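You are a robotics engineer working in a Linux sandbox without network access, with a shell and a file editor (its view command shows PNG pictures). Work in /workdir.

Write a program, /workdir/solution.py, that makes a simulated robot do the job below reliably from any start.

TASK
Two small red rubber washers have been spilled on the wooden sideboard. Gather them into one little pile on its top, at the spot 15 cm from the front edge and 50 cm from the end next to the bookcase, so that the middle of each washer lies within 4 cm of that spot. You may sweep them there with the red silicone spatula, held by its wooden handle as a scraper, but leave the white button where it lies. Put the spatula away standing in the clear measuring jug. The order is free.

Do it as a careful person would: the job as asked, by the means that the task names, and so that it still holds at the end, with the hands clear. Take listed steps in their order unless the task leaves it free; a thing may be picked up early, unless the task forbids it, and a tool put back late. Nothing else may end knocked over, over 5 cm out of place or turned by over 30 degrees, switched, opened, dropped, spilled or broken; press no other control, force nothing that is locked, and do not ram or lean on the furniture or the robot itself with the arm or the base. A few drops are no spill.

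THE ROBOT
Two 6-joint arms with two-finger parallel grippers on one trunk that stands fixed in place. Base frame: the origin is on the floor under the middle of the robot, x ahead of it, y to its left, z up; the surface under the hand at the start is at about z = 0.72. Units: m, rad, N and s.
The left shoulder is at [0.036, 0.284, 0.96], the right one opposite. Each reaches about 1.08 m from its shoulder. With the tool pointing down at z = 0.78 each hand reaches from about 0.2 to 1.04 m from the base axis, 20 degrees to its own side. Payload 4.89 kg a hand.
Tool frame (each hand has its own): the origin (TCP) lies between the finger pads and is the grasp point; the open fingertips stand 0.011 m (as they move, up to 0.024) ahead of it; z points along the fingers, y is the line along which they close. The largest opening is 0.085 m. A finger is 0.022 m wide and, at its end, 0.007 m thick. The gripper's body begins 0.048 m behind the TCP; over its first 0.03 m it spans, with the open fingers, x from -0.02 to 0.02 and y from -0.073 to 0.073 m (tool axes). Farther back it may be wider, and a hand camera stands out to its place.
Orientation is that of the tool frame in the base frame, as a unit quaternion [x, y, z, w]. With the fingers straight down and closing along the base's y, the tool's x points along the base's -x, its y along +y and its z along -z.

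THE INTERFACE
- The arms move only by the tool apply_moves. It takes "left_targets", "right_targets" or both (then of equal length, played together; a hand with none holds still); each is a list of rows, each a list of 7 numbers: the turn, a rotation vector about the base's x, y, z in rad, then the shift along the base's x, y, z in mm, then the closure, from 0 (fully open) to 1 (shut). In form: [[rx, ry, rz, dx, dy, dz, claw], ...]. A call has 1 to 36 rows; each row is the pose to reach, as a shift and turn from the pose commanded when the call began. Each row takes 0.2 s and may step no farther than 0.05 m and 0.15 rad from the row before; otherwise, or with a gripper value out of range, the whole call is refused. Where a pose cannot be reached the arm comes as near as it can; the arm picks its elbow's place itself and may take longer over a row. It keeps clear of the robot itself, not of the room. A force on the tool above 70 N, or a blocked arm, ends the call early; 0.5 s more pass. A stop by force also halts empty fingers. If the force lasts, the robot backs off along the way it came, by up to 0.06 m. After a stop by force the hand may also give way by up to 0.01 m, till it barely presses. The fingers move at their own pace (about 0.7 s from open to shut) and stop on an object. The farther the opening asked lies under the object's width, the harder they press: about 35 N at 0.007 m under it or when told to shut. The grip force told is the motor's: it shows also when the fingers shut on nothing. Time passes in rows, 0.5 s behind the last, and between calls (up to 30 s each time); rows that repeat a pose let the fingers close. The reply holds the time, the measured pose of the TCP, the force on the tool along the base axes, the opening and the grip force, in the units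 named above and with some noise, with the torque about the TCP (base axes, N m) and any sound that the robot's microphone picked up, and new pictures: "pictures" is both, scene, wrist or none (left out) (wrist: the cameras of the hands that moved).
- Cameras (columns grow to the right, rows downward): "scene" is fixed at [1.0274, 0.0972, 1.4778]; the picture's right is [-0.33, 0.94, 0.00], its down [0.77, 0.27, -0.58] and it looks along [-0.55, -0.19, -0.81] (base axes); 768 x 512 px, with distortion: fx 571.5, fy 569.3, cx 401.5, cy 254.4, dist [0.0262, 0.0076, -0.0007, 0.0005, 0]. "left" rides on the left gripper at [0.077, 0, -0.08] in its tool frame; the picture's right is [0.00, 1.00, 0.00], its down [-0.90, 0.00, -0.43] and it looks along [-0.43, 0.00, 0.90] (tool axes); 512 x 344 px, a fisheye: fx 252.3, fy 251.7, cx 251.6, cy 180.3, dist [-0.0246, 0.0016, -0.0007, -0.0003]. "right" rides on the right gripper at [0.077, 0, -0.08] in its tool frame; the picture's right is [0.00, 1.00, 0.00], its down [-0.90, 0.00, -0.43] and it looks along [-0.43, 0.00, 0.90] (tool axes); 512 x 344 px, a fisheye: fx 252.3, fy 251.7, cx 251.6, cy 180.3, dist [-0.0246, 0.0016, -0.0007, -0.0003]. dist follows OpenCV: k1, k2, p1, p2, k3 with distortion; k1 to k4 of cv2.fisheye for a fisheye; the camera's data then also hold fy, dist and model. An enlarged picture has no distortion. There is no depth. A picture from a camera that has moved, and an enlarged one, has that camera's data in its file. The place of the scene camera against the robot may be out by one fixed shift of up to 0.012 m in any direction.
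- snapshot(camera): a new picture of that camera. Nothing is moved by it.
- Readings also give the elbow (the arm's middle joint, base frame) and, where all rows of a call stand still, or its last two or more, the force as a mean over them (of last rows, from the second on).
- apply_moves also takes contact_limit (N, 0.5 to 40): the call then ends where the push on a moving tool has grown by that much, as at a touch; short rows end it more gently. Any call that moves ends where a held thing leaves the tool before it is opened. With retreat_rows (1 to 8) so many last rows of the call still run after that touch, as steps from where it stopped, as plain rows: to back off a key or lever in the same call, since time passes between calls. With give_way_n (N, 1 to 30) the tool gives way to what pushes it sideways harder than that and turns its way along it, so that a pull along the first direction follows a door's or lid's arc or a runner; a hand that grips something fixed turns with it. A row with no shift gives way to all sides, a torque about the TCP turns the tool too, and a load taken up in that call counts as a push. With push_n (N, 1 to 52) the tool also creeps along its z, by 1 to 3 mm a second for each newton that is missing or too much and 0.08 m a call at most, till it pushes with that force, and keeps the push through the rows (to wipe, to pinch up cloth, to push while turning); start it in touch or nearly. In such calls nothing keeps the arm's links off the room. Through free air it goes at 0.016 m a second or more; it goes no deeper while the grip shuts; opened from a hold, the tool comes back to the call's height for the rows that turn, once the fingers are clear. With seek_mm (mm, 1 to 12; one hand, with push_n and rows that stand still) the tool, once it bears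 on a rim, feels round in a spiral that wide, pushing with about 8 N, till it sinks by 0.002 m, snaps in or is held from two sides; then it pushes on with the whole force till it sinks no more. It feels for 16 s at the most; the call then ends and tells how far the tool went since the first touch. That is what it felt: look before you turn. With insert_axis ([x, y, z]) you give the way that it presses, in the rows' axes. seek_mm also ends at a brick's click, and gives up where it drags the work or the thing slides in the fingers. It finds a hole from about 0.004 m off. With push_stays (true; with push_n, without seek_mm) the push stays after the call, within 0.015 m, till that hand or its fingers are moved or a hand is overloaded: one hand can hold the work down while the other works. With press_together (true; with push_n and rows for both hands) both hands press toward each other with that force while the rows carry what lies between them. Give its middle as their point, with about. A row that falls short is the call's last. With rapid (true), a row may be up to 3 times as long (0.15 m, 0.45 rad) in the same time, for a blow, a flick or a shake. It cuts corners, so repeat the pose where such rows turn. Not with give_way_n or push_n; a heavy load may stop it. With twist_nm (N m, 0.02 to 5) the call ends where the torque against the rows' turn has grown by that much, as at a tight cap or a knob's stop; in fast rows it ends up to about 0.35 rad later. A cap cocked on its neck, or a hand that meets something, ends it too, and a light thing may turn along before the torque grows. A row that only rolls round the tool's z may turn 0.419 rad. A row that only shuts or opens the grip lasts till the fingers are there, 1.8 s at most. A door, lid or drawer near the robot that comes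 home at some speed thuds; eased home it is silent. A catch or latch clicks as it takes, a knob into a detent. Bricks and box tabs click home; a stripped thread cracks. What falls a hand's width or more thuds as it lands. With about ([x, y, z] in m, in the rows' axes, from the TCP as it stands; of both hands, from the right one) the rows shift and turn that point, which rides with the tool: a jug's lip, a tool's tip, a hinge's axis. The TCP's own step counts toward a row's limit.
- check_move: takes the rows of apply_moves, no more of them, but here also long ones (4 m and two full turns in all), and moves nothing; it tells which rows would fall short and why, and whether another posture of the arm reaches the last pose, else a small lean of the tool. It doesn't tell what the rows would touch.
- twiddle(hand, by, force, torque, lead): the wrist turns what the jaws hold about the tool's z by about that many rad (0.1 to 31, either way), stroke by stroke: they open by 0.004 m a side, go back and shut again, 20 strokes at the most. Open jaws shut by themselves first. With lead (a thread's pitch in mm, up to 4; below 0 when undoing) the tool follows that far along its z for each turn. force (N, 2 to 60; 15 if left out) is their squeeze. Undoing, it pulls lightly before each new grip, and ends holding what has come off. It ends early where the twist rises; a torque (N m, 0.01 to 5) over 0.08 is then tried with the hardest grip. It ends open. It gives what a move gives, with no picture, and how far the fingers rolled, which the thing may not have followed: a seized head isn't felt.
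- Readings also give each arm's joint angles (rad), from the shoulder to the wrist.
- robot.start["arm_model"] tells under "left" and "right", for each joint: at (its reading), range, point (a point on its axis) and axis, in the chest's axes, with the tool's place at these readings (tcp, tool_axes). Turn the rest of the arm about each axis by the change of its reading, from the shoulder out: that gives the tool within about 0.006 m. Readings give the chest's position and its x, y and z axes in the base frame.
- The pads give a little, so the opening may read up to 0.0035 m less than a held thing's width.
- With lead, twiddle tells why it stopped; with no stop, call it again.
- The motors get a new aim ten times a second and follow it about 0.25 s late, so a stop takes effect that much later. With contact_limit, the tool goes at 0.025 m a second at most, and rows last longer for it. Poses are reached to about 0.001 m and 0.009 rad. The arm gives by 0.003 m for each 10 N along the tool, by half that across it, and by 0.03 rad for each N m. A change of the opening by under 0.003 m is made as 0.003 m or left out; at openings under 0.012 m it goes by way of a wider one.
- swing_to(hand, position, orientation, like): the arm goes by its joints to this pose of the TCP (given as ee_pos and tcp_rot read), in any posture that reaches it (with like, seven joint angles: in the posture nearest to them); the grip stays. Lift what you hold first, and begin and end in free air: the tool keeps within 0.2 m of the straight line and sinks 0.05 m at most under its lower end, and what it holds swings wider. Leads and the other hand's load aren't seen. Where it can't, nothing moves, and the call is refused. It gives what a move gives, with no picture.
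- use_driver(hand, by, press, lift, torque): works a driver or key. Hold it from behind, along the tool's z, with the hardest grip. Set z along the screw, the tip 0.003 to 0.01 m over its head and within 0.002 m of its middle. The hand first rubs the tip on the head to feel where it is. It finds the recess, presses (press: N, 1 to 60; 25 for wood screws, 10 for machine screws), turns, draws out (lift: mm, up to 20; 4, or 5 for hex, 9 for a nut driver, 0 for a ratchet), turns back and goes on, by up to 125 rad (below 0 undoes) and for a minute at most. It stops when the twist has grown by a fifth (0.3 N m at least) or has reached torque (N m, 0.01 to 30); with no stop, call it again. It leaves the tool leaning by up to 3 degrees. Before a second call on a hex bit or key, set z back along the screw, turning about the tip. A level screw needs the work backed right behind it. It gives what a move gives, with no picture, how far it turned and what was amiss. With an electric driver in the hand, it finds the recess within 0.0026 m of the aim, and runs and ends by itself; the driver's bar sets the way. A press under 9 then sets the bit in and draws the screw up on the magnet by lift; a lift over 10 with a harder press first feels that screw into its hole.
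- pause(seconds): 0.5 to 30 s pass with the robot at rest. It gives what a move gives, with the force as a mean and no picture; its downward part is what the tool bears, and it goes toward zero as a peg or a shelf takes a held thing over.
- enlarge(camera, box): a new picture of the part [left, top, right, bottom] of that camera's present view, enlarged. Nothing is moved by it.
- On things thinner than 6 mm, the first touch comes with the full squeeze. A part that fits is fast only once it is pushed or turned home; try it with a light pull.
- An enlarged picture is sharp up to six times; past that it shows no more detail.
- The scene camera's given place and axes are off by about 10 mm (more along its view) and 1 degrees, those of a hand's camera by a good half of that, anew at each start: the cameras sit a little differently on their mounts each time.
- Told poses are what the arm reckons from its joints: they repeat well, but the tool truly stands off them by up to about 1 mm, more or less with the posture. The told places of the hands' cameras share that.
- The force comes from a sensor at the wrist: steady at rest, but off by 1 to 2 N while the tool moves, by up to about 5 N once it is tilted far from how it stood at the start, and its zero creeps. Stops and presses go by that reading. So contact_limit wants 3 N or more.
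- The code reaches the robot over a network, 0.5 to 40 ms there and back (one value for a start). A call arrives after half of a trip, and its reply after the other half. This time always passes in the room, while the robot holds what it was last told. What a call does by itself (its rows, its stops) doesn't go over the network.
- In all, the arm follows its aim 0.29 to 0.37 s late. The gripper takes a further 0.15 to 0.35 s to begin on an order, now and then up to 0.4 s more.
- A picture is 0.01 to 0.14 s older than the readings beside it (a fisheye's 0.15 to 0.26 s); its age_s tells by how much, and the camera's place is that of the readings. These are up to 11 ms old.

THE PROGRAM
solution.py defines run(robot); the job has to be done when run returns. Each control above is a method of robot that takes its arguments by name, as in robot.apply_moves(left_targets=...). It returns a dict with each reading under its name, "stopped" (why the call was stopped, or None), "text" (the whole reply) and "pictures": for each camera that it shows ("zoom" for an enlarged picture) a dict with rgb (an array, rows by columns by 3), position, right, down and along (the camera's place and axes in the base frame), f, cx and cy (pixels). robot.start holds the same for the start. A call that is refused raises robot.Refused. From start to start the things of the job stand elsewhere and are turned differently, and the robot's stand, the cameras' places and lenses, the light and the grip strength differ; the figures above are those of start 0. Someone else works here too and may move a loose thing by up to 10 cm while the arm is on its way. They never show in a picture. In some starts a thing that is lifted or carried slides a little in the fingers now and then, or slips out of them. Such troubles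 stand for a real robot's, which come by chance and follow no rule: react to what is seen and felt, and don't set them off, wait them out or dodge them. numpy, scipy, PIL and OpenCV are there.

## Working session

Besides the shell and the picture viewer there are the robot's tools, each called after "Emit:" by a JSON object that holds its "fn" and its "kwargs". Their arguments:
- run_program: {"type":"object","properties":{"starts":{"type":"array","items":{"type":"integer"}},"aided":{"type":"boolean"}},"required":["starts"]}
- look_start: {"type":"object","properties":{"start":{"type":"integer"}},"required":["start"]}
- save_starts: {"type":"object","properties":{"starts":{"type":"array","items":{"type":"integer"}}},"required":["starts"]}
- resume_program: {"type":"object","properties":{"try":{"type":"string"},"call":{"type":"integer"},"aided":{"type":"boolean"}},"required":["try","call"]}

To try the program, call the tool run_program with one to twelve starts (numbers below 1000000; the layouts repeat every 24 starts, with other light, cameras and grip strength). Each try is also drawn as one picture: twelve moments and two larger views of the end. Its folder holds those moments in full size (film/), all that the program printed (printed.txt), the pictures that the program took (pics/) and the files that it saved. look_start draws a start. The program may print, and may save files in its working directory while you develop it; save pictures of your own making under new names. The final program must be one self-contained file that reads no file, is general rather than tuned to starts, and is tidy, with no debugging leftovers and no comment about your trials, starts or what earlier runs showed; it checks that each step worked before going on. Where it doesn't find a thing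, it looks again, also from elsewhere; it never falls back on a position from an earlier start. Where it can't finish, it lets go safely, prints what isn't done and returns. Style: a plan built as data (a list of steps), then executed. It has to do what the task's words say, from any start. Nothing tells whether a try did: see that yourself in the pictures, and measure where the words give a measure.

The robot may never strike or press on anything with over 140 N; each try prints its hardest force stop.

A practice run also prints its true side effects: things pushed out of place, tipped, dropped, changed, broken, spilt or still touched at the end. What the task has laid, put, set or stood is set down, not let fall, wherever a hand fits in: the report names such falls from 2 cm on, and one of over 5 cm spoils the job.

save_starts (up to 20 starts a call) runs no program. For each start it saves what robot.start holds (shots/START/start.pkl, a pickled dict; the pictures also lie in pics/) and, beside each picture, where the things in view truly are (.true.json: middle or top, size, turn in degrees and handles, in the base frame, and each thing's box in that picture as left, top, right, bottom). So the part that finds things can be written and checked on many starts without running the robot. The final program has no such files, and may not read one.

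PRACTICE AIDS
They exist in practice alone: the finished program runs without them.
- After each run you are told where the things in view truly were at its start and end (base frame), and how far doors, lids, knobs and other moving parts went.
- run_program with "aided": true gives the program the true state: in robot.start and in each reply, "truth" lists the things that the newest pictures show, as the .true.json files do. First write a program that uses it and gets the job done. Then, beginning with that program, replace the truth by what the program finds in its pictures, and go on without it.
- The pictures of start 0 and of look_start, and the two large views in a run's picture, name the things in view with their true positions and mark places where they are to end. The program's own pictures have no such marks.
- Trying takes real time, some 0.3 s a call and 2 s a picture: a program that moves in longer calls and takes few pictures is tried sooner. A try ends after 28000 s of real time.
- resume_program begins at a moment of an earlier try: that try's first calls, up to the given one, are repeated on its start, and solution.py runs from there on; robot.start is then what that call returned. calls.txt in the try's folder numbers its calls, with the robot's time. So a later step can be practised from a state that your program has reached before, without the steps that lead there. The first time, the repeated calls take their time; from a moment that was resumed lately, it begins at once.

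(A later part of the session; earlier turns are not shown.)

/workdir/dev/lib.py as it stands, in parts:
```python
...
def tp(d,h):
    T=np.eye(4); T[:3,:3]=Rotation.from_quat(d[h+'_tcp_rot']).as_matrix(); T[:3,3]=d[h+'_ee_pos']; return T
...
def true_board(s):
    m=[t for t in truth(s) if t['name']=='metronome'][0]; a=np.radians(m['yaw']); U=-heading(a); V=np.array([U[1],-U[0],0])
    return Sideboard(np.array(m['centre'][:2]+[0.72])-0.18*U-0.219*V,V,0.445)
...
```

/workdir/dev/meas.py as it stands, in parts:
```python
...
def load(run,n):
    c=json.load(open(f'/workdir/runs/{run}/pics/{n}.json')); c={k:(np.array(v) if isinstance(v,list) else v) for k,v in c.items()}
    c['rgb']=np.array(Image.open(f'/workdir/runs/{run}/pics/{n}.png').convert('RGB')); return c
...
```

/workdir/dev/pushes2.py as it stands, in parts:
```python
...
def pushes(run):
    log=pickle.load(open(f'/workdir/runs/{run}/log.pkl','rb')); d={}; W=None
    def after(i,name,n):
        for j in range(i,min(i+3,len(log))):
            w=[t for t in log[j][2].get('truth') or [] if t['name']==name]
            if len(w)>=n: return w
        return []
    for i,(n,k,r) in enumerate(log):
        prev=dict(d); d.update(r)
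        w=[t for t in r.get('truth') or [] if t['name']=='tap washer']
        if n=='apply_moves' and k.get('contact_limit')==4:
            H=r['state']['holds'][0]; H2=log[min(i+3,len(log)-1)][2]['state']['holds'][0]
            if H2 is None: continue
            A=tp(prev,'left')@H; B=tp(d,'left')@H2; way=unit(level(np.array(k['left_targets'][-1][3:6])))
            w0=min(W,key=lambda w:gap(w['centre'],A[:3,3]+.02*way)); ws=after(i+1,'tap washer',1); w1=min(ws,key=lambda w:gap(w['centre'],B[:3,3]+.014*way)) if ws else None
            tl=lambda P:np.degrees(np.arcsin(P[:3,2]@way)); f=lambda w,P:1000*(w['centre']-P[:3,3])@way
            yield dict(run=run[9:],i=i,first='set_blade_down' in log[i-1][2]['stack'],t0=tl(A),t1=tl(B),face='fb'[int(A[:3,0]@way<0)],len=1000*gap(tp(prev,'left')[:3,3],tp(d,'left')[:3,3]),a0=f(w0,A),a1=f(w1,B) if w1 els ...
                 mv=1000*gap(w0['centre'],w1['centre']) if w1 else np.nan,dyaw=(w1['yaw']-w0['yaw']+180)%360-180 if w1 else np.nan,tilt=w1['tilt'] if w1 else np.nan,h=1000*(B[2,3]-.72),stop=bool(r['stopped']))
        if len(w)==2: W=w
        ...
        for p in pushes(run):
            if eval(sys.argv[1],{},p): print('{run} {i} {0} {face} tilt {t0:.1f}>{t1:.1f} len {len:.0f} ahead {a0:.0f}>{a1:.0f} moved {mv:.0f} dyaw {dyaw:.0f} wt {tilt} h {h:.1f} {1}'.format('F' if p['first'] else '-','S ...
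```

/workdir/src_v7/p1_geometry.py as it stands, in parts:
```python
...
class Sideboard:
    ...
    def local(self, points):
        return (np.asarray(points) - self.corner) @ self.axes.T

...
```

Emit:
{"fn": "run_program", "kwargs": {"starts": [120,121,122,123,124,125,126,127,128,129,130,131], "aided": true}}

```text
start 120: the program ran to its end; ended at 296 s after 155 calls; force stops 0; side effects: none; picture: runs/032_start120/film.png
truly, at the start (base frame, m): tap washer middle [0.567, -0.197, 0.722], turned -36.0 degrees; teak sideboard top top [0.971, 0.019, 0.72], turned -135.0 degrees; tap washer middle [0.639, -0.115, 0.722], turned -48.0 degrees; silicone spatula middle [0.798, -0.167, 0.726], turned -122.0 degrees; water jug top [0.73, -0.022, 0.724], turned 47.0 degrees; metronome rod middle [0.486, -0.373, 0.855], turned to 0.0 degrees (shut -32.0, open 32.0); metronome middle [0.53, -0.417, 0.825], turned -135.0 degrees; coat button middle [0.682, -0.378, 0.722], turned 45.0 degrees; metronome catch middle [0.481, -0.368, 0.782], slid to 0.0 (shut 0.0, open 0.04); measuring jug middle [0.74, -0.011, 0.792], turned 47.0 degrees; top teak sideboard drawer middle [0.551, -0.306, 0.597], slid to 0.0 (shut 0.0, open 0.338)
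truly, at the end (base frame, m): tap washer middle [0.697, -0.154, 0.722], turned -40.0 degrees; teak sideboard top top [0.971, 0.019, 0.72], turned -135.0 degrees; tap washer middle [0.682, -0.128, 0.722], turned -47.0 degrees; silicone spatula middle [0.692, -0.044, 0.844], turned 28.0 degrees; water jug top [0.73, -0.022, 0.724], turned 48.0 degrees; book middle [0.338, -0.687, 1.216], turned -135.0 degrees
truly, parts that move: metronome rod turns from -32 (shut) to 32 (open) degrees: 0 at the start, 0 to 0 on the way, 0 at the end; metronome catch slides from 0 (shut) to 40 (open) mm: 0 at the start, 0 to 0 on the way, 0 at the end; top teak sideboard drawer slides from 0 (shut) to 338 (open) mm: 0 at the start, 0 to 0 on the way, 0 at the end; record player tone arm turns from 0 (shut) to 44 (open) degrees: 0 at the start, 0 to 0 on the way, 0 at the end; metronome key turns from 0 (shut) to 360 (open) degrees: 0 at the start, 0 to 0 on the way, 0 at the end; middle teak sideboard drawer slides from 0 (shut) to 338 (open) mm: 0 at the start, 0 to 0 on the way, 0 at the end
Trying to sweep the washers together at the spot: the spatula slipped out of the fingers.
Trying to sweep the washers together at the spot: the blade did not find the top where it should be.
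Trying to sweep the washers together at the spot: the blade did not find the top where it should be.
Done: the washers lie at the spot
Done: the spatula stands in the jug
Done: the hands are clear

start 121: the program ran to its end; ended at 306 s after 163 calls; force stops 0; side effects: tap washer tipped; picture: runs/032_start121/film.png
truly, at the start (base frame, m): tap washer middle [0.53, -0.251, 0.722], turned 99.0 degrees; teak sideboard top top [0.971, 0.019, 0.72], turned -135.0 degrees; tap washer middle [0.633, -0.163, 0.722], turned 151.0 degrees; silicone spatula middle [0.784, -0.199, 0.726], turned -150.0 degrees; water jug top [0.769, 0.005, 0.724], turned -125.0 degrees; metronome rod middle [0.486, -0.373, 0.855], turned to 0.0 degrees (shut -32.0, open 32.0); metronome middle [0.53, -0.417, 0.825], turned -135.0 degrees; metronome catch middle [0.481, -0.368, 0.782], slid to 0.0 (shut 0.0, open 0.04); coat button middle [0.645, -0.416, 0.722], turned 45.0 degrees; metronome key middle [0.476, -0.471, 0.75], turned to 0.0 degrees (shut 0.0, open 360.0); measuring jug middle [0.761, -0.006, 0.792], turned -125.0 degrees
truly, at the end (base frame, m): tap washer middle [0.701, -0.15, 0.722], turned 111.0 degrees; teak sideboard top top [0.971, 0.019, 0.72], turned -135.0 degrees; tap washer middle [0.724, -0.132, 0.722], turned 92.0 degrees; silicone spatula middle [0.733, -0.025, 0.851], turned 44.0 degrees; water jug top [0.769, 0.005, 0.724], turned -125.0 degrees; book middle [0.338, -0.687, 1.216], turned -135.0 degrees
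truly, parts that move: metronome rod turns from -32 (shut) to 32 (open) degrees: 0 at the start, 0 to 0 on the way, 0 at the end; metronome catch slides from 0 (shut) to 40 (open) mm: 0 at the start, 0 to 0 on the way, 0 at the end; metronome key turns from 0 (shut) to 360 (open) degrees: 0 at the start, 0 to 0 on the way, 0 at the end; record player tone arm turns from 0 (shut) to 44 (open) degrees: 0 at the start, 0 to 0 on the way, 0 at the end; top teak sideboard drawer slides from 0 (shut) to 338 (open) mm: 0 at the start, 0 to 0 on the way, 0 at the end; middle teak sideboard drawer slides from 0 (shut) to 338 (open) mm: 0 at the start, 0 to 0 on the way, 0 at the end; right teak sideboard door turns from 0 (shut) to 108 (open) degrees: 0 at the start, 0 to 0 on the way, 0 at the end
Trying to sweep the washers together at the spot: the spatula slipped out of the fingers.
Done: the washers lie at the spot
Done: the spatula stands in the jug
Done: the hands are clear

start 122: the program ran to its end; ended at 319 s after 187 calls; force stops 0; side effects: tap washer tipped; picture: runs/032_start122/film.png
truly, at the start (base frame, m): tap washer middle [0.529, -0.255, 0.722], turned 114.0 degrees; teak sideboard top top [0.971, 0.019, 0.72], turned -135.0 degrees; tap washer middle [0.807, 0.046, 0.722], turned 88.0 degrees; silicone spatula middle [0.822, -0.18, 0.726], turned -123.0 degrees; water jug top [1.039, 0.155, 0.724], turned -86.0 degrees; metronome rod middle [0.486, -0.373, 0.855], turned to 0.0 degrees (shut -32.0, open 32.0); metronome middle [0.53, -0.417, 0.825], turned -135.0 degrees; metronome catch middle [0.481, -0.368, 0.782], slid to 0.0 (shut 0.0, open 0.04); metronome key middle [0.476, -0.471, 0.75], turned to 0.0 degrees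 (shut 0.0, open 360.0); coat button middle [0.696, -0.365, 0.722], turned 45.0 degrees; top teak sideboard drawer middle [0.551, -0.306, 0.597], slid to 0.0 (shut 0.0, open 0.338)
truly, at the end (base frame, m): tap washer middle [0.705, -0.16, 0.722], turned 132.0 degrees; teak sideboard top top [0.971, 0.019, 0.72], turned -135.0 degrees; tap washer middle [0.711, -0.133, 0.722], turned 86.0 degrees; silicone spatula middle [1.004, 0.136, 0.843], turned 29.0 degrees; water jug top [1.039, 0.155, 0.724], turned -86.0 degrees; book middle [0.338, -0.687, 1.216], turned -135.0 degrees
truly, parts that move: metronome rod turns from -32 (shut) to 32 (open) degrees: 0 at the start, 0 to 0 on the way, 0 at the end; metronome catch slides from 0 (shut) to 40 (open) mm: 0 at the start, 0 to 0 on the way, 0 at the end; metronome key turns from 0 (shut) to 360 (open) degrees: 0 at the start, 0 to 0 on the way, 0 at the end; top teak sideboard drawer slides from 0 (shut) to 338 (open) mm: 0 at the start, 0 to 0 on the way, 0 at the end; record player tone arm turns from 0 (shut) to 44 (open) degrees: 0 at the start, 0 to 0 on the way, 0 at the end; middle teak sideboard drawer slides from 0 (shut) to 338 (open) mm: 0 at the start, 0 to 0 on the way, 0 at the end; right teak sideboard door turns from 0 (shut) to 108 (open) degrees: 0 at the start, 0 to 0 on the way, 0 at the end
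Trying to sweep the washers together at the spot: the spatula slipped out of the fingers.
Trying to take the spatula by its handle: the spatula slipped out of the fingers.
Done: the washers lie at the spot
Done: the spatula stands in the jug
Done: the hands are clear

start 123: the program ran to its end; ended at 256 s after 156 calls; force stops 0; side effects: none; picture: runs/032_start123/film.png
truly, at the start (base frame, m): tap washer middle [0.364, -0.415, 0.722], turned -102.0 degrees; teak sideboard top top [0.971, 0.019, 0.72], turned -135.0 degrees; tap washer middle [0.626, -0.173, 0.722], turned -67.0 degrees; silicone spatula middle [0.737, -0.072, 0.726], turned 133.0 degrees; water jug top [1.051, 0.141, 0.724], turned -151.0 degrees; metronome rod middle [0.486, -0.373, 0.855], turned to 0.0 degrees (shut -32.0, open 32.0); metronome middle [0.53, -0.417, 0.825], turned -135.0 degrees; coat button middle [0.667, -0.393, 0.722], turned 45.0 degrees; metronome catch middle [0.481, -0.368, 0.782], slid to 0.0 (shut 0.0, open 0.04); metronome key middle [0.476, -0.471, 0.75], turned to 0.0 degrees (shut 0.0, open 360.0)
truly, at the end (base frame, m): tap washer middle [0.701, -0.142, 0.722], turned -131.0 degrees; teak sideboard top top [0.971, 0.019, 0.72], turned -135.0 degrees; tap washer middle [0.726, -0.135, 0.722], turned -69.0 degrees; silicone spatula middle [1.012, 0.143, 0.843], turned -3.0 degrees; water jug top [1.051, 0.141, 0.724], turned -150.0 degrees; book middle [0.338, -0.687, 1.216], turned -135.0 degrees
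truly, parts that move: metronome rod turns from -32 (shut) to 32 (open) degrees: 0 at the start, 0 to 0 on the way, 0 at the end; metronome catch slides from 0 (shut) to 40 (open) mm: 0 at the start, 0 to 0 on the way, 0 at the end; metronome key turns from 0 (shut) to 360 (open) degrees: 0 at the start, 0 to 0 on the way, 0 at the end; record player tone arm turns from 0 (shut) to 44 (open) degrees: 0 at the start, 0 to 0 on the way, 0 at the end; top teak sideboard drawer slides from 0 (shut) to 338 (open) mm: 0 at the start, 0 to 0 on the way, 0 at the end; right teak sideboard door turns from 0 (shut) to 108 (open) degrees: 0 at the start, 0 to 0 on the way, 0 at the end; middle teak sideboard drawer slides from 0 (shut) to 338 (open) mm: 0 at the start, 0 to 0 on the way, 0 at the end
Done: the washers lie at the spot
Done: the spatula stands in the jug
Done: the hands are clear

start 124: the program ran to its end; ended at 427 s after 232 calls; force stops 0; side effects: tap washer tipped; picture: runs/032_start124/film.png
truly, at the start (base frame, m): tap washer middle [0.56, -0.209, 0.722], turned 129.0 degrees; teak sideboard top top [0.971, 0.019, 0.72], turned -135.0 degrees; tap washer middle [0.756, 0.015, 0.722], turned -46.0 degrees; silicone spatula middle [0.919, -0.095, 0.726], turned -166.0 degrees; water jug top [1.0, 0.229, 0.724], turned 86.0 degrees; metronome rod middle [0.486, -0.373, 0.855], turned to 0.0 degrees (shut -32.0, open 32.0); metronome middle [0.53, -0.417, 0.825], turned -135.0 degrees; metronome catch middle [0.481, -0.368, 0.782], slid to 0.0 (shut 0.0, open 0.04); coat button middle [0.803, -0.258, 0.722], turned 45.0 degrees; measuring jug middle [1.001, 0.243, 0.792], turned 86.0 degrees; top teak sideboard drawer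 middle [0.551, -0.306, 0.597], slid to 0.0 (shut 0.0, open 0.338)
truly, at the end (base frame, m): tap washer middle [0.704, -0.146, 0.722], turned 60.0 degrees; teak sideboard top top [0.971, 0.019, 0.72], turned -135.0 degrees; tap washer middle [0.709, -0.123, 0.722], turned -47.0 degrees; silicone spatula middle [0.973, 0.198, 0.844], turned 46.0 degrees; book middle [0.338, -0.687, 1.216], turned -135.0 degrees
truly, parts that move: metronome rod turns from -32 (shut) to 32 (open) degrees: 0 at the start, 0 to 0 on the way, 0 at the end; metronome catch slides from 0 (shut) to 40 (open) mm: 0 at the start, 0 to 0 on the way, 0 at the end; top teak sideboard drawer slides from 0 (shut) to 338 (open) mm: 0 at the start, 0 to 0 on the way, 0 at the end; record player tone arm turns from 0 (shut) to 44 (open) degrees: 0 at the start, 0 to 0 on the way, 0 at the end; right teak sideboard door turns from 0 (shut) to 108 (open) degrees: 0 at the start, 0 to 0 on the way, 0 at the end; middle teak sideboard drawer slides from 0 (shut) to 338 (open) mm: 0 at the start, 0 to 0 on the way, 0 at the end
Trying to take the spatula by its handle: the spatula slipped out of the fingers.
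Trying to stand the spatula in the jug: the spatula slipped out of the fingers.
Trying to stand the spatula in the jug: the spatula slipped out of the fingers.
Trying to take the spatula by its handle: the spatula slipped out of the fingers.
Done: the washers lie at the spot
Done: the spatula stands in the jug
Done: the hands are clear

start 125: the program ran to its end; ended at 288 s after 176 calls; force stops 0; side effects: none; picture: runs/032_start125/film.png
truly, at the start (base frame, m): tap washer middle [0.358, -0.393, 0.722], turned 2.0 degrees; teak sideboard top top [0.936, -0.016, 0.72], turned -135.0 degrees; tap washer middle [0.568, -0.187, 0.722], turned 105.0 degrees; silicone spatula middle [0.773, -0.107, 0.726], turned 113.0 degrees; water jug top [0.906, 0.023, 0.724], turned 106.0 degrees; metronome rod middle [0.451, -0.409, 0.855], turned to 0.0 degrees (shut -32.0, open 32.0); metronome middle [0.495, -0.453, 0.825], turned -135.0 degrees; metronome catch middle [0.445, -0.403, 0.782], slid to 0.0 (shut 0.0, open 0.04); coat button middle [0.625, -0.436, 0.722], turned 45.0 degrees; metronome key middle [0.441, -0.506, 0.75], turned to 0.0 degrees (shut 0.0, open 360.0); measuring jug middle [0.902, 0.037, 0.792], turned 106.0 degrees; top teak sideboard drawer middle [0.516, -0.341, 0.597], slid to 0.0 (shut 0.0, open 0.338)
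truly, at the end (base frame, m): tap washer middle [0.664, -0.186, 0.722], turned -6.0 degrees; teak sideboard top top [0.936, -0.016, 0.72], turned -135.0 degrees; tap washer middle [0.679, -0.162, 0.722], turned 108.0 degrees; silicone spatula middle [0.867, 0.018, 0.843], turned 4.0 degrees; water jug top [0.906, 0.023, 0.724], turned 106.0 degrees
truly, parts that move: metronome rod turns from -32 (shut) to 32 (open) degrees: 0 at the start, 0 to 0 on the way, 0 at the end; metronome catch slides from 0 (shut) to 40 (open) mm: 0 at the start, 0 to 0 on the way, 0 at the end; metronome key turns from 0 (shut) to 360 (open) degrees: 0 at the start, 0 to 0 on the way, 0 at the end; top teak sideboard drawer slides from 0 (shut) to 338 (open) mm: 0 at the start, 0 to 0 on the way, 0 at the end; record player tone arm turns from 0 (shut) to 44 (open) degrees: 0 at the start, 0 to 0 on the way, 0 at the end; right teak sideboard door turns from 0 (shut) to 108 (open) degrees: 0 at the start, 0 to 0 on the way, 0 at the end
Done: the washers lie at the spot
Done: the spatula stands in the jug
Done: the hands are clear

start 126: the program ran to its end; ended at 254 s after 131 calls; force stops 0; side effects: none; picture: runs/032_start126/film.png
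truly, at the start (base frame, m): tap washer middle [0.624, -0.161, 0.722], turned 22.0 degrees; teak sideboard top top [1.006, 0.054, 0.72], turned -135.0 degrees; tap washer middle [0.678, -0.098, 0.722], turned 41.0 degrees; silicone spatula middle [0.931, -0.086, 0.726], turned 106.0 degrees; water jug top [1.004, 0.171, 0.724], turned 102.0 degrees; metronome rod middle [0.522, -0.338, 0.855], turned to 0.0 degrees (shut -32.0, open 32.0); metronome catch middle [0.516, -0.332, 0.782], slid to 0.0 (shut 0.0, open 0.04); metronome middle [0.566, -0.382, 0.825], turned -135.0 degrees; metronome key middle [0.512, -0.436, 0.75], turned to 0.0 degrees (shut 0.0, open 360.0); coat button middle [0.737, -0.323, 0.722], turned 45.0 degrees; measuring jug middle [1.001, 0.185, 0.792], turned 102.0 degrees; top teak sideboard drawer middle [0.587, -0.271, 0.597], slid to 0.0 (shut 0.0, open 0.338)
truly, at the end (base frame, m): tap washer middle [0.733, -0.124, 0.722], turned 23.0 degrees; teak sideboard top top [1.006, 0.054, 0.72], turned -135.0 degrees; tap washer middle [0.752, -0.102, 0.722], turned 51.0 degrees; silicone spatula middle [0.972, 0.154, 0.84], turned 32.0 degrees; book middle [0.374, -0.651, 1.216], turned -135.0 degrees; book middle [0.364, -0.675, 1.215], turned -135.0 degrees; book middle [0.346, -0.685, 1.219], turned -135.0 degrees
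truly, parts that move: metronome rod turns from -32 (shut) to 32 (open) degrees: 0 at the start, 0 to 0 on the way, 0 at the end; metronome catch slides from 0 (shut) to 40 (open) mm: 0 at the start, 0 to 0 on the way, 0 at the end; metronome key turns from 0 (shut) to 360 (open) degrees: 0 at the start, 0 to 0 on the way, 0 at the end; top teak sideboard drawer slides from 0 (shut) to 338 (open) mm: 0 at the start, 0 to 0 on the way, 0 at the end; right teak sideboard door turns from 0 (shut) to 108 (open) degrees: 0 at the start, 0 to 0 on the way, 0 at the end; record player tone arm turns from 0 (shut) to 44 (open) degrees: 0 at the start, 0 to 0 on the way, 0 at the end; middle teak sideboard drawer slides from 0 (shut) to 338 (open) mm: 0 at the start, 0 to 0 on the way, 0 at the end
Trying to stand the spatula in the jug: the spatula slipped out of the fingers.
Done: the washers lie at the spot
Done: the spatula stands in the jug
Done: the hands are clear

start 127: the program ran to its end; ended at 192 s after 101 calls; force stops 0; side effects: none; picture: runs/032_start127/film.png
truly, at the start (base frame, m): tap washer middle [0.63, -0.131, 0.722], turned 75.0 degrees; teak sideboard top top [1.006, 0.054, 0.72], turned -135.0 degrees; tap washer middle [0.699, -0.082, 0.722], turned 163.0 degrees; silicone spatula middle [0.87, -0.096, 0.726], turned 39.0 degrees; metronome rod middle [0.522, -0.338, 0.855], turned to 0.0 degrees (shut -32.0, open 32.0); metronome middle [0.566, -0.382, 0.825], turned -135.0 degrees; metronome catch middle [0.516, -0.332, 0.782], slid to 0.0 (shut 0.0, open 0.04); coat button middle [0.74, -0.32, 0.722], turned 45.0 degrees; metronome key middle [0.512, -0.436, 0.75], turned to 0.0 degrees (shut 0.0, open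 360.0); measuring jug middle [0.821, 0.083, 0.792], turned -65.0 degrees
truly, at the end (base frame, m): tap washer middle [0.733, -0.104, 0.722], turned 69.0 degrees; teak sideboard top top [1.006, 0.054, 0.72], turned -135.0 degrees; tap washer middle [0.757, -0.102, 0.722], turned 164.0 degrees; silicone spatula middle [0.784, 0.073, 0.843], turned 35.0 degrees; book middle [0.374, -0.651, 1.216], turned -135.0 degrees; book middle [0.364, -0.675, 1.215], turned -135.0 degrees; book middle [0.346, -0.685, 1.219], turned -135.0 degrees
truly, parts that move: metronome rod turns from -32 (shut) to 32 (open) degrees: 0 at the start, 0 to 0 on the way, 0 at the end; metronome catch slides from 0 (shut) to 40 (open) mm: 0 at the start, 0 to 0 on the way, 0 at the end; metronome key turns from 0 (shut) to 360 (open) degrees: 0 at the start, 0 to 0 on the way, 0 at the end; top teak sideboard drawer slides from 0 (shut) to 338 (open) mm: 0 at the start, 0 to 0 on the way, 0 at the end; right teak sideboard door turns from 0 (shut) to 108 (open) degrees: 0 at the start, 0 to 0 on the way, 0 at the end; middle teak sideboard drawer slides from 0 (shut) to 338 (open) mm: 0 at the start, 0 to 0 on the way, 0 at the end
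Done: the washers lie at the spot
Done: the spatula stands in the jug
Done: the hands are clear

start 128: the program ran to its end; ended at 176 s after 101 calls; force stops 0; side effects: none; picture: runs/032_start128/film.png
truly, at the start (base frame, m): tap washer middle [0.598, -0.163, 0.722], turned -91.0 degrees; teak sideboard top top [0.971, 0.019, 0.72], turned -135.0 degrees; tap washer middle [0.746, -0.043, 0.722], turned -69.0 degrees; silicone spatula middle [1.021, 0.037, 0.726], turned 152.0 degrees; water jug top [1.054, 0.223, 0.724], turned 129.0 degrees; metronome rod middle [0.486, -0.373, 0.855], turned to 0.0 degrees (shut -32.0, open 32.0); metronome catch middle [0.481, -0.368, 0.782], slid to 0.0 (shut 0.0, open 0.04); metronome middle [0.53, -0.417, 0.825], turned -135.0 degrees; coat button middle [0.784, -0.276, 0.722], turned 45.0 degrees; metronome key middle [0.476, -0.471, 0.75], turned to 0.0 degrees (shut 0.0, open 360.0); top teak sideboard drawer middle [0.551, -0.306, 0.597], slid to 0.0 (shut 0.0, open 0.338)
truly, at the end (base frame, m): tap washer middle [0.69, -0.14, 0.722], turned -85.0 degrees; teak sideboard top top [0.971, 0.019, 0.72], turned -135.0 degrees; tap washer middle [0.713, -0.133, 0.722], turned -73.0 degrees; silicone spatula middle [1.016, 0.21, 0.843], turned 19.0 degrees; water jug top [1.054, 0.223, 0.724], turned 129.0 degrees; book middle [0.338, -0.687, 1.216], turned -135.0 degrees
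truly, parts that move: metronome rod turns from -32 (shut) to 32 (open) degrees: 0 at the start, 0 to 0 on the way, 0 at the end; metronome catch slides from 0 (shut) to 40 (open) mm: 0 at the start, 0 to 0 on the way, 0 at the end; metronome key turns from 0 (shut) to 360 (open) degrees: 0 at the start, 0 to 0 on the way, 0 at the end; top teak sideboard drawer slides from 0 (shut) to 338 (open) mm: 0 at the start, 0 to 0 on the way, 0 at the end; record player tone arm turns from 0 (shut) to 44 (open) degrees: 0 at the start, 0 to 0 on the way, 0 at the end; right teak sideboard door turns from 0 (shut) to 108 (open) degrees: 0 at the start, 0 to 0 on the way, 0 at the end; middle teak sideboard drawer slides from 0 (shut) to 338 (open) mm: 0 at the start, 0 to 0 on the way, 0 at the end; record player platter turns from 0 (shut) to 360 (open) degrees: 0 at the start, 0 to 0 on the way, 0 at the end
Done: the washers lie at the spot
Done: the spatula stands in the jug
Done: the hands are clear

start 129: the program ran to its end; ended at 215 s after 108 calls; force stops 0; side effects: tap washer tipped; picture: runs/032_start129/film.png
truly, at the start (base frame, m): tap washer middle [0.568, -0.223, 0.722], turned -143.0 degrees; teak sideboard top top [0.971, 0.019, 0.72], turned -135.0 degrees; tap washer middle [0.661, -0.114, 0.722], turned -45.0 degrees; silicone spatula middle [0.89, -0.105, 0.726], turned 119.0 degrees; water jug top [1.058, 0.117, 0.724], turned -109.0 degrees; metronome rod middle [0.486, -0.373, 0.855], turned to 0.0 degrees (shut -32.0, open 32.0); metronome catch middle [0.481, -0.368, 0.782], slid to 0.0 (shut 0.0, open 0.04); metronome middle [0.53, -0.417, 0.825], turned -135.0 degrees; metronome key middle [0.476, -0.471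, 0.75], turned to 0.0 degrees (shut 0.0, open 360.0); coat button middle [0.786, -0.275, 0.722], turned 45.0 degrees; top teak sideboard drawer middle [0.551, -0.306, 0.597], slid to 0.0 (shut 0.0, open 0.338)
truly, at the end (base frame, m): tap washer middle [0.692, -0.154, 0.722], turned 1.0 degrees; teak sideboard top top [0.971, 0.019, 0.72], turned -135.0 degrees; tap washer middle [0.699, -0.127, 0.722], turned -43.0 degrees; silicone spatula middle [1.018, 0.122, 0.844], turned -1.0 degrees; book middle [0.338, -0.687, 1.216], turned -135.0 degrees
truly, parts that move: metronome rod turns from -32 (shut) to 32 (open) degrees: 0 at the start, 0 to 0 on the way, 0 at the end; metronome catch slides from 0 (shut) to 40 (open) mm: 0 at the start, 0 to 0 on the way, 0 at the end; metronome key turns from 0 (shut) to 360 (open) degrees: 0 at the start, 0 to 0 on the way, 0 at the end; top teak sideboard drawer slides from 0 (shut) to 338 (open) mm: 0 at the start, 0 to 0 on the way, 0 at the end; record player tone arm turns from 0 (shut) to 44 (open) degrees: 0 at the start, 0 to 0 on the way, 0 at the end; right teak sideboard door turns from 0 (shut) to 108 (open) degrees: 0 at the start, 0 to 0 on the way, 0 at the end
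Done: the washers lie at the spot
Done: the spatula stands in the jug
Done: the hands are clear

start 130: the program ran to its end; ended at 79 s after 21 calls; force stops 0; side effects: none; picture: runs/032_start130/film.png
truly, at the start (base frame, m): tap washer middle [0.629, -0.149, 0.722], turned 45.0 degrees; teak sideboard top top [1.006, 0.054, 0.72], turned -135.0 degrees; tap washer middle [0.733, -0.06, 0.722], turned -97.0 degrees; silicone spatula middle [1.002, 0.003, 0.726], turned -123.0 degrees; water jug top [1.069, 0.295, 0.724], turned -55.0 degrees; metronome rod middle [0.522, -0.338, 0.855], turned to 0.0 degrees (shut -32.0, open 32.0); metronome middle [0.566, -0.382, 0.825], turned -135.0 degrees; metronome catch middle [0.516, -0.332, 0.782], slid to 0.0 (shut 0.0, open 0.04); metronome key middle [0.512, -0.436, 0.75], turned to 0.0 degrees (shut 0.0, open 360.0); coat button middle [0.827, -0.234, 0.722], turned 45.0 degrees; top teak sideboard drawer middle [0.587, -0.271, 0.597], slid to 0.0 (shut 0.0, open 0.338)
truly, at the end (base frame, m): tap washer middle [0.629, -0.149, 0.722], turned 45.0 degrees; teak sideboard top top [1.006, 0.054, 0.72], turned -135.0 degrees; tap washer middle [0.733, -0.06, 0.722], turned -97.0 degrees; silicone spatula middle [1.002, 0.003, 0.726], turned -123.0 degrees; water jug top [1.069, 0.295, 0.724], turned -55.0 degrees; book middle [0.374, -0.651, 1.216], turned -135.0 degrees; book middle [0.364, -0.675, 1.215], turned -135.0 degrees; book middle [0.346, -0.685, 1.219], turned -135.0 degrees
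truly, parts that move: metronome rod turns from -32 (shut) to 32 (open) degrees: 0 at the start, 0 to 0 on the way, 0 at the end; metronome catch slides from 0 (shut) to 40 (open) mm: 0 at the start, 0 to 0 on the way, 0 at the end; metronome key turns from 0 (shut) to 360 (open) degrees: 0 at the start, 0 to 0 on the way, 0 at the end; top teak sideboard drawer slides from 0 (shut) to 338 (open) mm: 0 at the start, 0 to 0 on the way, 0 at the end; record player tone arm turns from 0 (shut) to 44 (open) degrees: 0 at the start, 0 to 0 on the way, 0 at the end
Trying to take the spatula by its handle: no way was found to bring the spatula to the front edge.
Trying to take the spatula by its handle: no way was found to bring the spatula to the front edge.
Trying to take the spatula by its handle: no way was found to bring the spatula to the front edge.
Trying to take the spatula by its handle: no way was found to bring the spatula to the front edge.
Trying to take the spatula by its handle: no way was found to bring the spatula to the front edge.
Trying to take the spatula by its handle: no way was found to bring the spatula to the front edge.
Trying to take the spatula by its handle: no way was found to bring the spatula to the front edge.
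Trying to take the spatula by its handle: no way was found to bring the spatula to the front edge.
Trying to take the spatula by its handle: no way was found to bring the spatula to the front edge.
Trying to take the spatula by its handle: no way was found to bring the spatula to the front edge.
Trying to take the spatula by its handle: no way was found to bring the spatula to the front edge.
Trying to take the spatula by its handle: no way was found to bring the spatula to the front edge.
Trying to take the spatula by its handle: no way was found to bring the spatula to the front edge.
Trying to take the spatula by its handle: no way was found to bring the spatula to the front edge.
Trying to take the spatula by its handle: no way was found to bring the spatula to the front edge.
Trying to take the spatula by its handle: no way was found to bring the spatula to the front edge.
Trying to take the spatula by its handle: no way was found to bring the spatula to the front edge.
Not done: the washers lie at the spot
Not done: the spatula stands in the jug
Done: the hands are clear

start 131: the program ran to its end; ended at 265 s after 139 calls; force stops 0; side effects: none; picture: runs/032_start131/film.png
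truly, at the start (base frame, m): tap washer middle [0.624, -0.18, 0.722], turned 98.0 degrees; teak sideboard top top [0.971, 0.019, 0.72], turned -135.0 degrees; tap washer middle [0.756, -0.059, 0.722], turned 1.0 degrees; silicone spatula middle [0.977, 0.044, 0.726], turned 47.0 degrees; water jug top [0.97, 0.233, 0.724], turned 55.0 degrees; metronome rod middle [0.486, -0.373, 0.855], turned to 0.0 degrees (shut -32.0, open 32.0); metronome middle [0.53, -0.417, 0.825], turned -135.0 degrees; metronome catch middle [0.481, -0.368, 0.782], slid to 0.0 (shut 0.0, open 0.04); coat button middle [0.778, -0.283, 0.722], turned 45.0 degrees; measuring jug middle [0.979, 0.245, 0.792], turned 55.0 degrees; top teak sideboard drawer middle [0.551, -0.306, 0.597], slid to 0.0 (shut 0.0, open 0.338)
truly, at the end (base frame, m): tap washer middle [0.704, -0.15, 0.722], turned 97.0 degrees; teak sideboard top top [0.971, 0.019, 0.72], turned -135.0 degrees; tap washer middle [0.724, -0.134, 0.722], turned -5.0 degrees; silicone spatula middle [0.935, 0.211, 0.843], turned 33.0 degrees; water jug top [0.97, 0.233, 0.724], turned 55.0 degrees; book middle [0.338, -0.687, 1.216], turned -135.0 degrees
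truly, parts that move: metronome rod turns from -32 (shut) to 32 (open) degrees: 0 at the start, 0 to 0 on the way, 0 at the end; metronome catch slides from 0 (shut) to 40 (open) mm: 0 at the start, 0 to 0 on the way, 0 at the end; top teak sideboard drawer slides from 0 (shut) to 338 (open) mm: 0 at the start, 0 to 0 on the way, 0 at the end; record player tone arm turns from 0 (shut) to 44 (open) degrees: 0 at the start, 0 to 0 on the way, 0 at the end; metronome key turns from 0 (shut) to 360 (open) degrees: 0 at the start, 0 to 0 on the way, 0 at the end; right teak sideboard door turns from 0 (shut) to 108 (open) degrees: 0 at the start, 0 to 0 on the way, 0 at the end; middle teak sideboard drawer slides from 0 (shut) to 338 (open) mm: 0 at the start, 0 to 0 on the way, 0 at the end
Trying to sweep the washers together at the spot: the spatula slipped out of the fingers.
Trying to take the spatula by its handle: the spatula slipped out of the fingers.
Done: the washers lie at the spot
Done: the spatula stands in the jug
Done: the hands are clear
```

```bash
cd /workdir && export OMP_NUM_THREADS=1; cat > dev/flips.py <<'EOF'
"""flips.py RUNS: the calls between which a washer's tilt changed"""
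exec(open('/workdir/dev/lib.py').read())
np.set_printoptions(legacy='1.25',suppress=True,linewidth=200)
for run in sys.argv[1:]:
    log=pickle.load(open(f'/workdir/runs/{run}/log.pkl','rb')); T=true_board(int(run.split('start')[1])); last=None; li=0; d={}
    for i,(n,k,r) in enumerate(log):
        w=[t for t in r.get('truth') or [] if t['name']=='tap washer']
        if not w: continue
        f=sum(t['tilt']>20 for t in w)
        if f>(last or 0):
            print(run,'between',li,i,[( (1000*T.local(t['centre'])).round().astype(int).tolist(),t['tilt']) for t in w])
            for j in range(max(li-4,0),i+1):
                n2,k2,r2=log[j]
                if n2=='apply_moves':
                    H=r2['state']['holds'][0]; S=tp(r2,'left')@H if H is not None else None
                    print('   ',j,'>'.join(r2['stack'][-3:]),len(k2.get('left_targets',[])),k2.get('contact_limit'),r2['stopped'] and r2['stopped'][:30],S is not None and ((1000*T.local(S[:3,3])).round(1),(T.axes@S[:3,2]).round(2)),np.round(r2['left_force'],1),r2['left_grip_width'])
                elif k2.get('camera')=='left': print('   ',j,[((1000*T.local(t['centre'])).round().astype(int).tolist(),t['tilt']) for t in r2.get('truth') or [] if t['name']=='tap washer'])
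        if len(w)==2 or f>(last or 0): last=f; li=i
EOF
python3 dev/flips.py 032_start121 032_start122 032_start124 032_start129 | cut -c1-190
```

```text
032_start121 between 45 46 [([297, 102, 2], 0), ([445, 121, 7], 157)]
    41 sweep>travel>move 25 None None (array([416. , 251.8,  32.1]), array([-0.01,  0.31, -0.95])) [ 0.4 -0.8 -1.5] 0.016
    42 sweep>travel>move 30 None None (array([406.1, 100.2,  22. ]), array([ 0.18,  0.07, -0.98])) [ 0.1  0.  -0.7] 0.0172
    43 [([297, 102, 2], 0), ([432, 112, 2], 0)]
    45 sweep>set_blade_down>move 29 3 stopped in row 16 (left hand): (array([407. ,  99. ,  -1.5]), array([ 0.18,  0.07, -0.98])) [-0.2 -0.4  1. ] 0.0172
    46 sweep>move 11 4 None (array([435.8, 110.8,   0.6]), array([ 0.18,  0.07, -0.98])) [-0.1  0.2 -0.1] 0.0172
032_start122 between 76 77 [([440, 149, 2], 180), ([703, 87, 2], 0)]
    72 sweep>move 6 None None (array([403.7, 137.5,  24.3]), array([ 0.15,  0.04, -0.99])) [ 0.3  0.2 -0.7] 0.0173
    73 sweep>travel>move 3 None None (array([395.2, 140.7,  21.9]), array([ 0.18,  0.04, -0.98])) [-0.2  0.8 -0.1] 0.0173
    74 [([423, 146, 2], 0), ([703, 87, 2], 0)]
    76 sweep>set_blade_down>move 30 3 stopped in row 17 (left hand): (array([396.6, 141.1,  -0.8]), array([ 0.19,  0.05, -0.98])) [ 0.6 -0.1  1. ] 0.0173
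    77 sweep>move 10 4 None (array([424.3, 148.1,   0.2]), array([ 0.19,  0.05, -0.98])) [-0.4 -0.5  0.4] 0.0173
032_start124 between 61 70 [([399, 114, 2], 180), ([645, 73, 2], 0)]
    58 sweep>set_blade_down>move 30 3 stopped in row 15 (left hand): (array([320.6,  82.1,   0.1]), array([ 0.18,  0.07, -0.98])) [-0.3 -0.4  1. ] 0.0176
    59 sweep>move 12 4 None (array([355. ,  94.7,   0.6]), array([ 0.18,  0.07, -0.98])) [-0.4 -0.7 -0.2] 0.0176
    60 [([379, 107, 2], 0), ([645, 73, 2], 0)]
    62 sweep>move 11 4 None (array([383.8, 106.4,   0.6]), array([ 0.16,  0.06, -0.99])) [-0.3 -0.9  0. ] 0.0176
    63 []
    65 sweep>move 6 None None (array([356.8,  94.4,  19.9]), array([ 0.07,  0.02, -1.  ])) [-0.4 -0.4 -0.4] 0.0176
    66 sweep>travel>move 4 None None (array([354.5,  96.5,  22.6]), array([ 0.18,  0.07, -0.98])) [-0.1 -0.4 -0.4] 0.0173
    67 []
    69 sweep>set_blade_down>move 30 3 stopped in row 17 (left hand): (array([353.2,  96. ,  -2. ]), array([ 0.18,  0.07, -0.98])) [-0.2 -0.3  0.9] 0.0173
    70 sweep>move 11 4 None (array([384.3, 108.7,   0.7]), array([ 0.18,  0.07, -0.98])) [-0.5 -0.6 -0.4] 0.0173
032_start129 between 77 78 [([429, 133, 2], 180), ([505, 133, 2], 0)]
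    74 sweep>set_blade_down>move 30 3 stopped in row 17 (left hand): (array([364.8, 113.2,  -1.3]), array([ 0.19,  0.07, -0.98])) [-0.3  0.2  1.1] 0.0176
    75 sweep>move 11 4 None (array([395.8, 123.9,   0.4]), array([ 0.19,  0.06, -0.98])) [-0.8 -0.2 -0.3] 0.0176
    76 [([411, 128, 2], 0), ([505, 133, 2], 0)]
    78 sweep>move 9 4 None (array([415.2, 131.1,   0.7]), array([ 0.19,  0.07, -0.98])) [-0.4 -0.1 -0.3] 0.0176
```

```bash
cd /workdir && export OMP_NUM_THREADS=1; python3 - <<'EOF'
import pickle,glob,numpy as np,collections
R=[r for f in glob.glob('runs/028_*/strokes.pkl') for r in pickle.load(open(f,'rb'))]
G=collections.defaultdict(list)
for r in R: G[r['tilt'],r['clear'],r['speed']].append(r)
for k in sorted(G):
    P=[p for r in G[k] for p in r['pushes']]; g=np.array([p['gap'] for p in P if p['ok']]); piv=np.abs([r['piv'] for r in G[k]])
    print(k,'strokes',len(G[k]),'n',len(P),'unseen',sum(not p['ok'] for p in P),'stop',sum(bool(p['stop']) for p in P),'gap>18',(g>18).sum(),'>25',(g>25).sum(),'<11',(g<11).sum(),'yaw>20',sum(abs((p['dyaw']+180)%360-180)>20 for p in P),'piv>1',(piv>1).sum(),'max %.1f'%piv.max(),'z %.1f'%np.mean([p['z'] for p in P]))
EOF
cat > /tmp/cnt.py <<'EOF'
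src=open('/workdir/dev/pushes2.py').read().split("if __name__")[0]; exec(src)
import collections
G=collections.defaultdict(list)
for run in sys.argv[1:]:
    for p in pushes(run): G[run[:3],min((11,4,-6),key=lambda t:abs(t-p['t0'])),p['face']].append(p)
for k in sorted(G):
    P=G[k]; print(k,len(P),'first',sum(p['first'] for p in P),'m %.2f'%(sum(p['len'] for p in P)/1000),'gap>18',sum(p['a1']>18 for p in P),'>25',sum(p['a1']>25 for p in P),'unseen',sum(p['a1']!=p['a1'] for p in P),'piv>1',sum(abs(p['t1']-p['t0'])>1 for p in P),'stop',sum(p['stop'] for p in P),'yaw>20',sum(abs(p['dyaw'])>20 for p in P))
EOF
python3 /tmp/cnt.py $(ls runs | grep -E "^(030|031|032)")
```

```text
(-3, 0.7, 12.5) strokes 10 n 27 unseen 0 stop 0 gap>18 0 >25 0 <11 18 yaw>20 0 piv>1 10 max 4.4 z 0.6
(-3, 0.7, 25) strokes 12 n 46 unseen 0 stop 0 gap>18 0 >25 0 <11 30 yaw>20 0 piv>1 12 max 3.9 z 0.6
(-3, 1.1, 12.5) strokes 13 n 37 unseen 0 stop 2 gap>18 1 >25 0 <11 26 yaw>20 0 piv>1 13 max 3.4 z 1.3
(-3, 1.1, 25) strokes 14 n 44 unseen 0 stop 1 gap>18 0 >25 0 <11 32 yaw>20 0 piv>1 14 max 3.5 z 1.2
(-3, 1.5, 12.5) strokes 13 n 37 unseen 0 stop 1 gap>18 0 >25 0 <11 27 yaw>20 0 piv>1 12 max 3.6 z 1.7
(-3, 1.5, 25) strokes 12 n 39 unseen 0 stop 0 gap>18 0 >25 0 <11 27 yaw>20 0 piv>1 11 max 4.2 z 1.6
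(4, 0.7, 12.5) strokes 11 n 66 unseen 0 stop 0 gap>18 11 >25 4 <11 9 yaw>20 0 piv>1 7 max 2.5 z 0.6
(4, 0.7, 25) strokes 9 n 51 unseen 0 stop 1 gap>18 12 >25 0 <11 7 yaw>20 0 piv>1 7 max 3.1 z 0.6
(4, 1.1, 12.5) strokes 14 n 78 unseen 0 stop 0 gap>18 9 >25 3 <11 31 yaw>20 0 piv>1 12 max 3.7 z 1.0
(4, 1.1, 25) strokes 9 n 39 unseen 0 stop 0 gap>18 2 >25 0 <11 17 yaw>20 0 piv>1 8 max 4.5 z 1.1
(4, 1.5, 12.5) strokes 12 n 49 unseen 0 stop 0 gap>18 2 >25 0 <11 23 yaw>20 0 piv>1 12 max 2.6 z 1.5
(4, 1.5, 25) strokes 10 n 50 unseen 0 stop 0 gap>18 5 >25 0 <11 18 yaw>20 0 piv>1 10 max 3.0 z 1.5
(11, 0.7, 12.5) strokes 10 n 56 unseen 0 stop 0 gap>18 22 >25 4 <11 0 yaw>20 0 piv>1 0 max 0.3 z 0.6
(11, 0.7, 25) strokes 11 n 65 unseen 0 stop 0 gap>18 13 >25 1 <11 1 yaw>20 0 piv>1 2 max 1.6 z 0.6
(11, 1.1, 12.5) strokes 12 n 67 unseen 0 stop 1 gap>18 28 >25 8 <11 1 yaw>20 0 piv>1 2 max 4.3 z 1.0
(11, 1.1, 25) strokes 12 n 63 unseen 0 stop 0 gap>18 19 >25 4 <11 6 yaw>20 0 piv>1 5 max 1.6 z 0.8
(11, 1.5, 12.5) strokes 12 n 62 unseen 0 stop 1 gap>18 15 >25 2 <11 11 yaw>20 0 piv>1 4 max 3.9 z 1.4
(11, 1.5, 25) strokes 11 n 54 unseen 0 stop 2 gap>18 14 >25 5 <11 6 yaw>20 0 piv>1 6 max 2.6 z 1.4
('030', -6, 'b') 21 first 17 m 0.86 gap>18 7 >25 2 unseen 0 piv>1 11 stop 4 yaw>20 0
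('030', -6, 'f') 9 first 4 m 0.40 gap>18 4 >25 0 unseen 0 piv>1 6 stop 0 yaw>20 0
('030', 4, 'f') 2 first 1 m 0.10 gap>18 1 >25 1 unseen 0 piv>1 0 stop 0 yaw>20 0
('030', 11, 'b') 9 first 5 m 0.37 gap>18 6 >25 4 unseen 0 piv>1 0 stop 0 yaw>20 2
('030', 11, 'f') 48 first 12 m 2.08 gap>18 23 >25 7 unseen 2 piv>1 9 stop 0 yaw>20 3
('031', -6, 'b') 23 first 16 m 0.94 gap>18 6 >25 2 unseen 0 piv>1 16 stop 2 yaw>20 3
('031', -6, 'f') 15 first 6 m 0.67 gap>18 2 >25 0 unseen 0 piv>1 13 stop 0 yaw>20 0
('031', 11, 'b') 23 first 11 m 0.97 gap>18 12 >25 0 unseen 0 piv>1 5 stop 4 yaw>20 0
('031', 11, 'f') 53 first 18 m 2.25 gap>18 19 >25 3 unseen 3 piv>1 15 stop 2 yaw>20 1
('032', -6, 'b') 20 first 12 m 0.52 gap>18 7 >25 1 unseen 0 piv>1 11 stop 4 yaw>20 0
('032', -6, 'f') 19 first 5 m 0.47 gap>18 3 >25 0 unseen 0 piv>1 7 stop 0 yaw>20 0
('032', 4, 'f') 12 first 2 m 0.30 gap>18 7 >25 0 unseen 0 piv>1 1 stop 0 yaw>20 0
('032', 11, 'b') 22 first 7 m 0.54 gap>18 10 >25 3 unseen 0 piv>1 0 stop 0 yaw>20 0
('032', 11, 'f') 90 first 22 m 2.19 gap>18 29 >25 4 unseen 2 piv>1 16 stop 3 yaw>20 3
```

```bash
cd /workdir && export OMP_NUM_THREADS=1; python3 - <<'EOF'
import pickle,glob,numpy as np
R=[r for f in glob.glob('runs/028_*/strokes.pkl') for r in pickle.load(open(f,'rb'))]
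d=np.array([abs((p['dyaw']+180)%360-180) for r in R for p in r['pushes']]); print(np.percentile(d,[50,90,99,100]), set(p['tl'] for r in R for p in r['pushes']))
EOF
sed -i "s/yield dict(run=run\[9:\],/yield dict(uv=(1000*true_board(int(run[9:])).local(w0['centre']))[:2].round(),dr=np.degrees(azimuth(way)-azimuth(true_board(int(run[9:])).along)),run=run[9:],/" dev/pushes2.py; sed -i "s/print('{run} {i} /print('{run} {i} {uv} dir {dr:.0f} /" dev/pushes2.py; python3 dev/pushes2.py "abs(dyaw)>20 or a1>30 or a1!=a1" $(ls runs | grep -E "^(030|031|032)")
```

```text
[ 1.  3.  9. 17.] {0, 1}
79 71 [445. 115.] dir -18 F b tilt 11.3>11.1 len 39 ahead 27>36 moved 47 dyaw 2 wt 0 h 0.6 
82 72 [463. 137.] dir -26 - f tilt 8.8>5.3 len 44 ahead 29>nan moved nan dyaw nan wt nan h -2.5 
87 57 [465. 136.] dir -32 F b tilt 11.0>10.7 len 45 ahead 30>17 moved 31 dyaw 118 wt 180 h 1.0 
87 74 [633. 109.] dir -172 - f tilt 10.5>5.7 len 42 ahead 15>nan moved nan dyaw nan wt nan h -0.5 
87 82 [633. 109.] dir -165 F f tilt 11.0>10.7 len 43 ahead -4>48 moved 94 dyaw 47 wt 180 h 0.6 
87 85 [633. 109.] dir -165 - f tilt 10.7>10.7 len 33 ahead -46>15 moved 94 dyaw 47 wt 180 h 1.4 
91 70 [544. 131.] dir -154 F b tilt 11.1>11.0 len 48 ahead 26>221 moved 296 dyaw -130 wt 0 h 0.4 
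91 89 [337. 110.] dir -14 - f tilt 10.5>9.7 len 39 ahead 16>30 moved 51 dyaw 1 wt 0 h -0.3 
95 44 [528.  99.] dir -106 F b tilt -6.4>-8.1 len 40 ahead 31>80 moved 301 dyaw 0 wt 0 h 2.2 
95 57 [522. 121.] dir -111 F b tilt -6.0>-7.3 len 41 ahead 30>77 moved 296 dyaw -5 wt 0 h 1.5 
95 76 [319. 122.] dir -19 - f tilt 10.5>10.5 len 50 ahead 21>31 moved 60 dyaw 1 wt 0 h -0.0 
96 86 [424. 121.] dir -23 - b tilt 10.9>10.8 len 36 ahead 19>31 moved 48 dyaw -19 wt 0 h 0.3 
99 93 [239.  85.] dir -15 F f tilt 11.1>11.8 len 49 ahead 23>19 moved 48 dyaw -34 wt 0 h 1.4 
109 43 [452.  85.] dir -48 F b tilt -6.2>-8.4 len 57 ahead 30>-278 moved 386 dyaw 37 wt 0 h 1.6 
109 56 [477. 110.] dir -51 F b tilt -6.0>-6.9 len 37 ahead 28>-286 moved 412 dyaw 38 wt 0 h 1.0 
111 70 [722.  90.] dir -165 - f tilt 9.9>9.0 len 46 ahead 18>33 moved 58 dyaw 0 wt 0 h 0.0 
116 75 [309. 112.] dir -13 - f tilt 10.9>9.0 len 47 ahead 25>nan moved nan dyaw nan wt nan h -0.5 
116 78 [309. 112.] dir -12 - f tilt 9.0>8.1 len 10 ahead -15>nan moved nan dyaw nan wt nan h 0.8 STOP
116 86 [309. 112.] dir -12 F f tilt 11.5>9.8 len 47 ahead -18>nan moved nan dyaw nan wt nan h -1.1 
116 94 [309. 112.] dir -11 F f tilt 11.6>10.4 len 47 ahead -51>60 moved 154 dyaw -45 wt 180 h -0.4 
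118 156 [478. 129.] dir -34 - b tilt -7.8>-9.8 len 38 ahead 15>16 moved 31 dyaw 28 wt 0 h 2.0 
119 44 [528.  99.] dir -103 F b tilt -6.1>-6.1 len 40 ahead 28>58 moved 301 dyaw 0 wt 0 h 0.7 
119 57 [523. 126.] dir -115 F b tilt -6.0>-7.2 len 36 ahead 28>98 moved 298 dyaw -1 wt 0 h 1.1 
121 46 [432. 112.] dir -22 F f tilt 11.1>9.8 len 31 ahead 29>17 moved 15 dyaw -60 wt 157 h -0.3 
121 56 [445. 121.] dir -26 F f tilt 11.1>6.4 len 32 ahead 28>nan moved nan dyaw nan wt nan h -2.4 
121 96 [445. 121.] dir -28 F b tilt 11.1>11.2 len 35 ahead 13>47 moved 69 dyaw 3 wt 180 h 0.2 
124 59 [348.  93.] dir -21 F f tilt 10.9>9.9 len 37 ahead 30>30 moved 33 dyaw 2 wt 0 h -0.1 
124 62 [379. 107.] dir -20 - f tilt 9.9>4.4 len 35 ahead 30>nan moved nan dyaw nan wt nan h -2.0 
124 70 [379. 107.] dir -23 F f tilt 10.9>10.9 len 34 ahead 28>16 moved 22 dyaw -69 wt 180 h 0.6 
129 78 [411. 128.] dir -20 - f tilt 11.5>10.0 len 20 ahead 15>19 moved 18 dyaw 138 wt 180 h -0.3 
```

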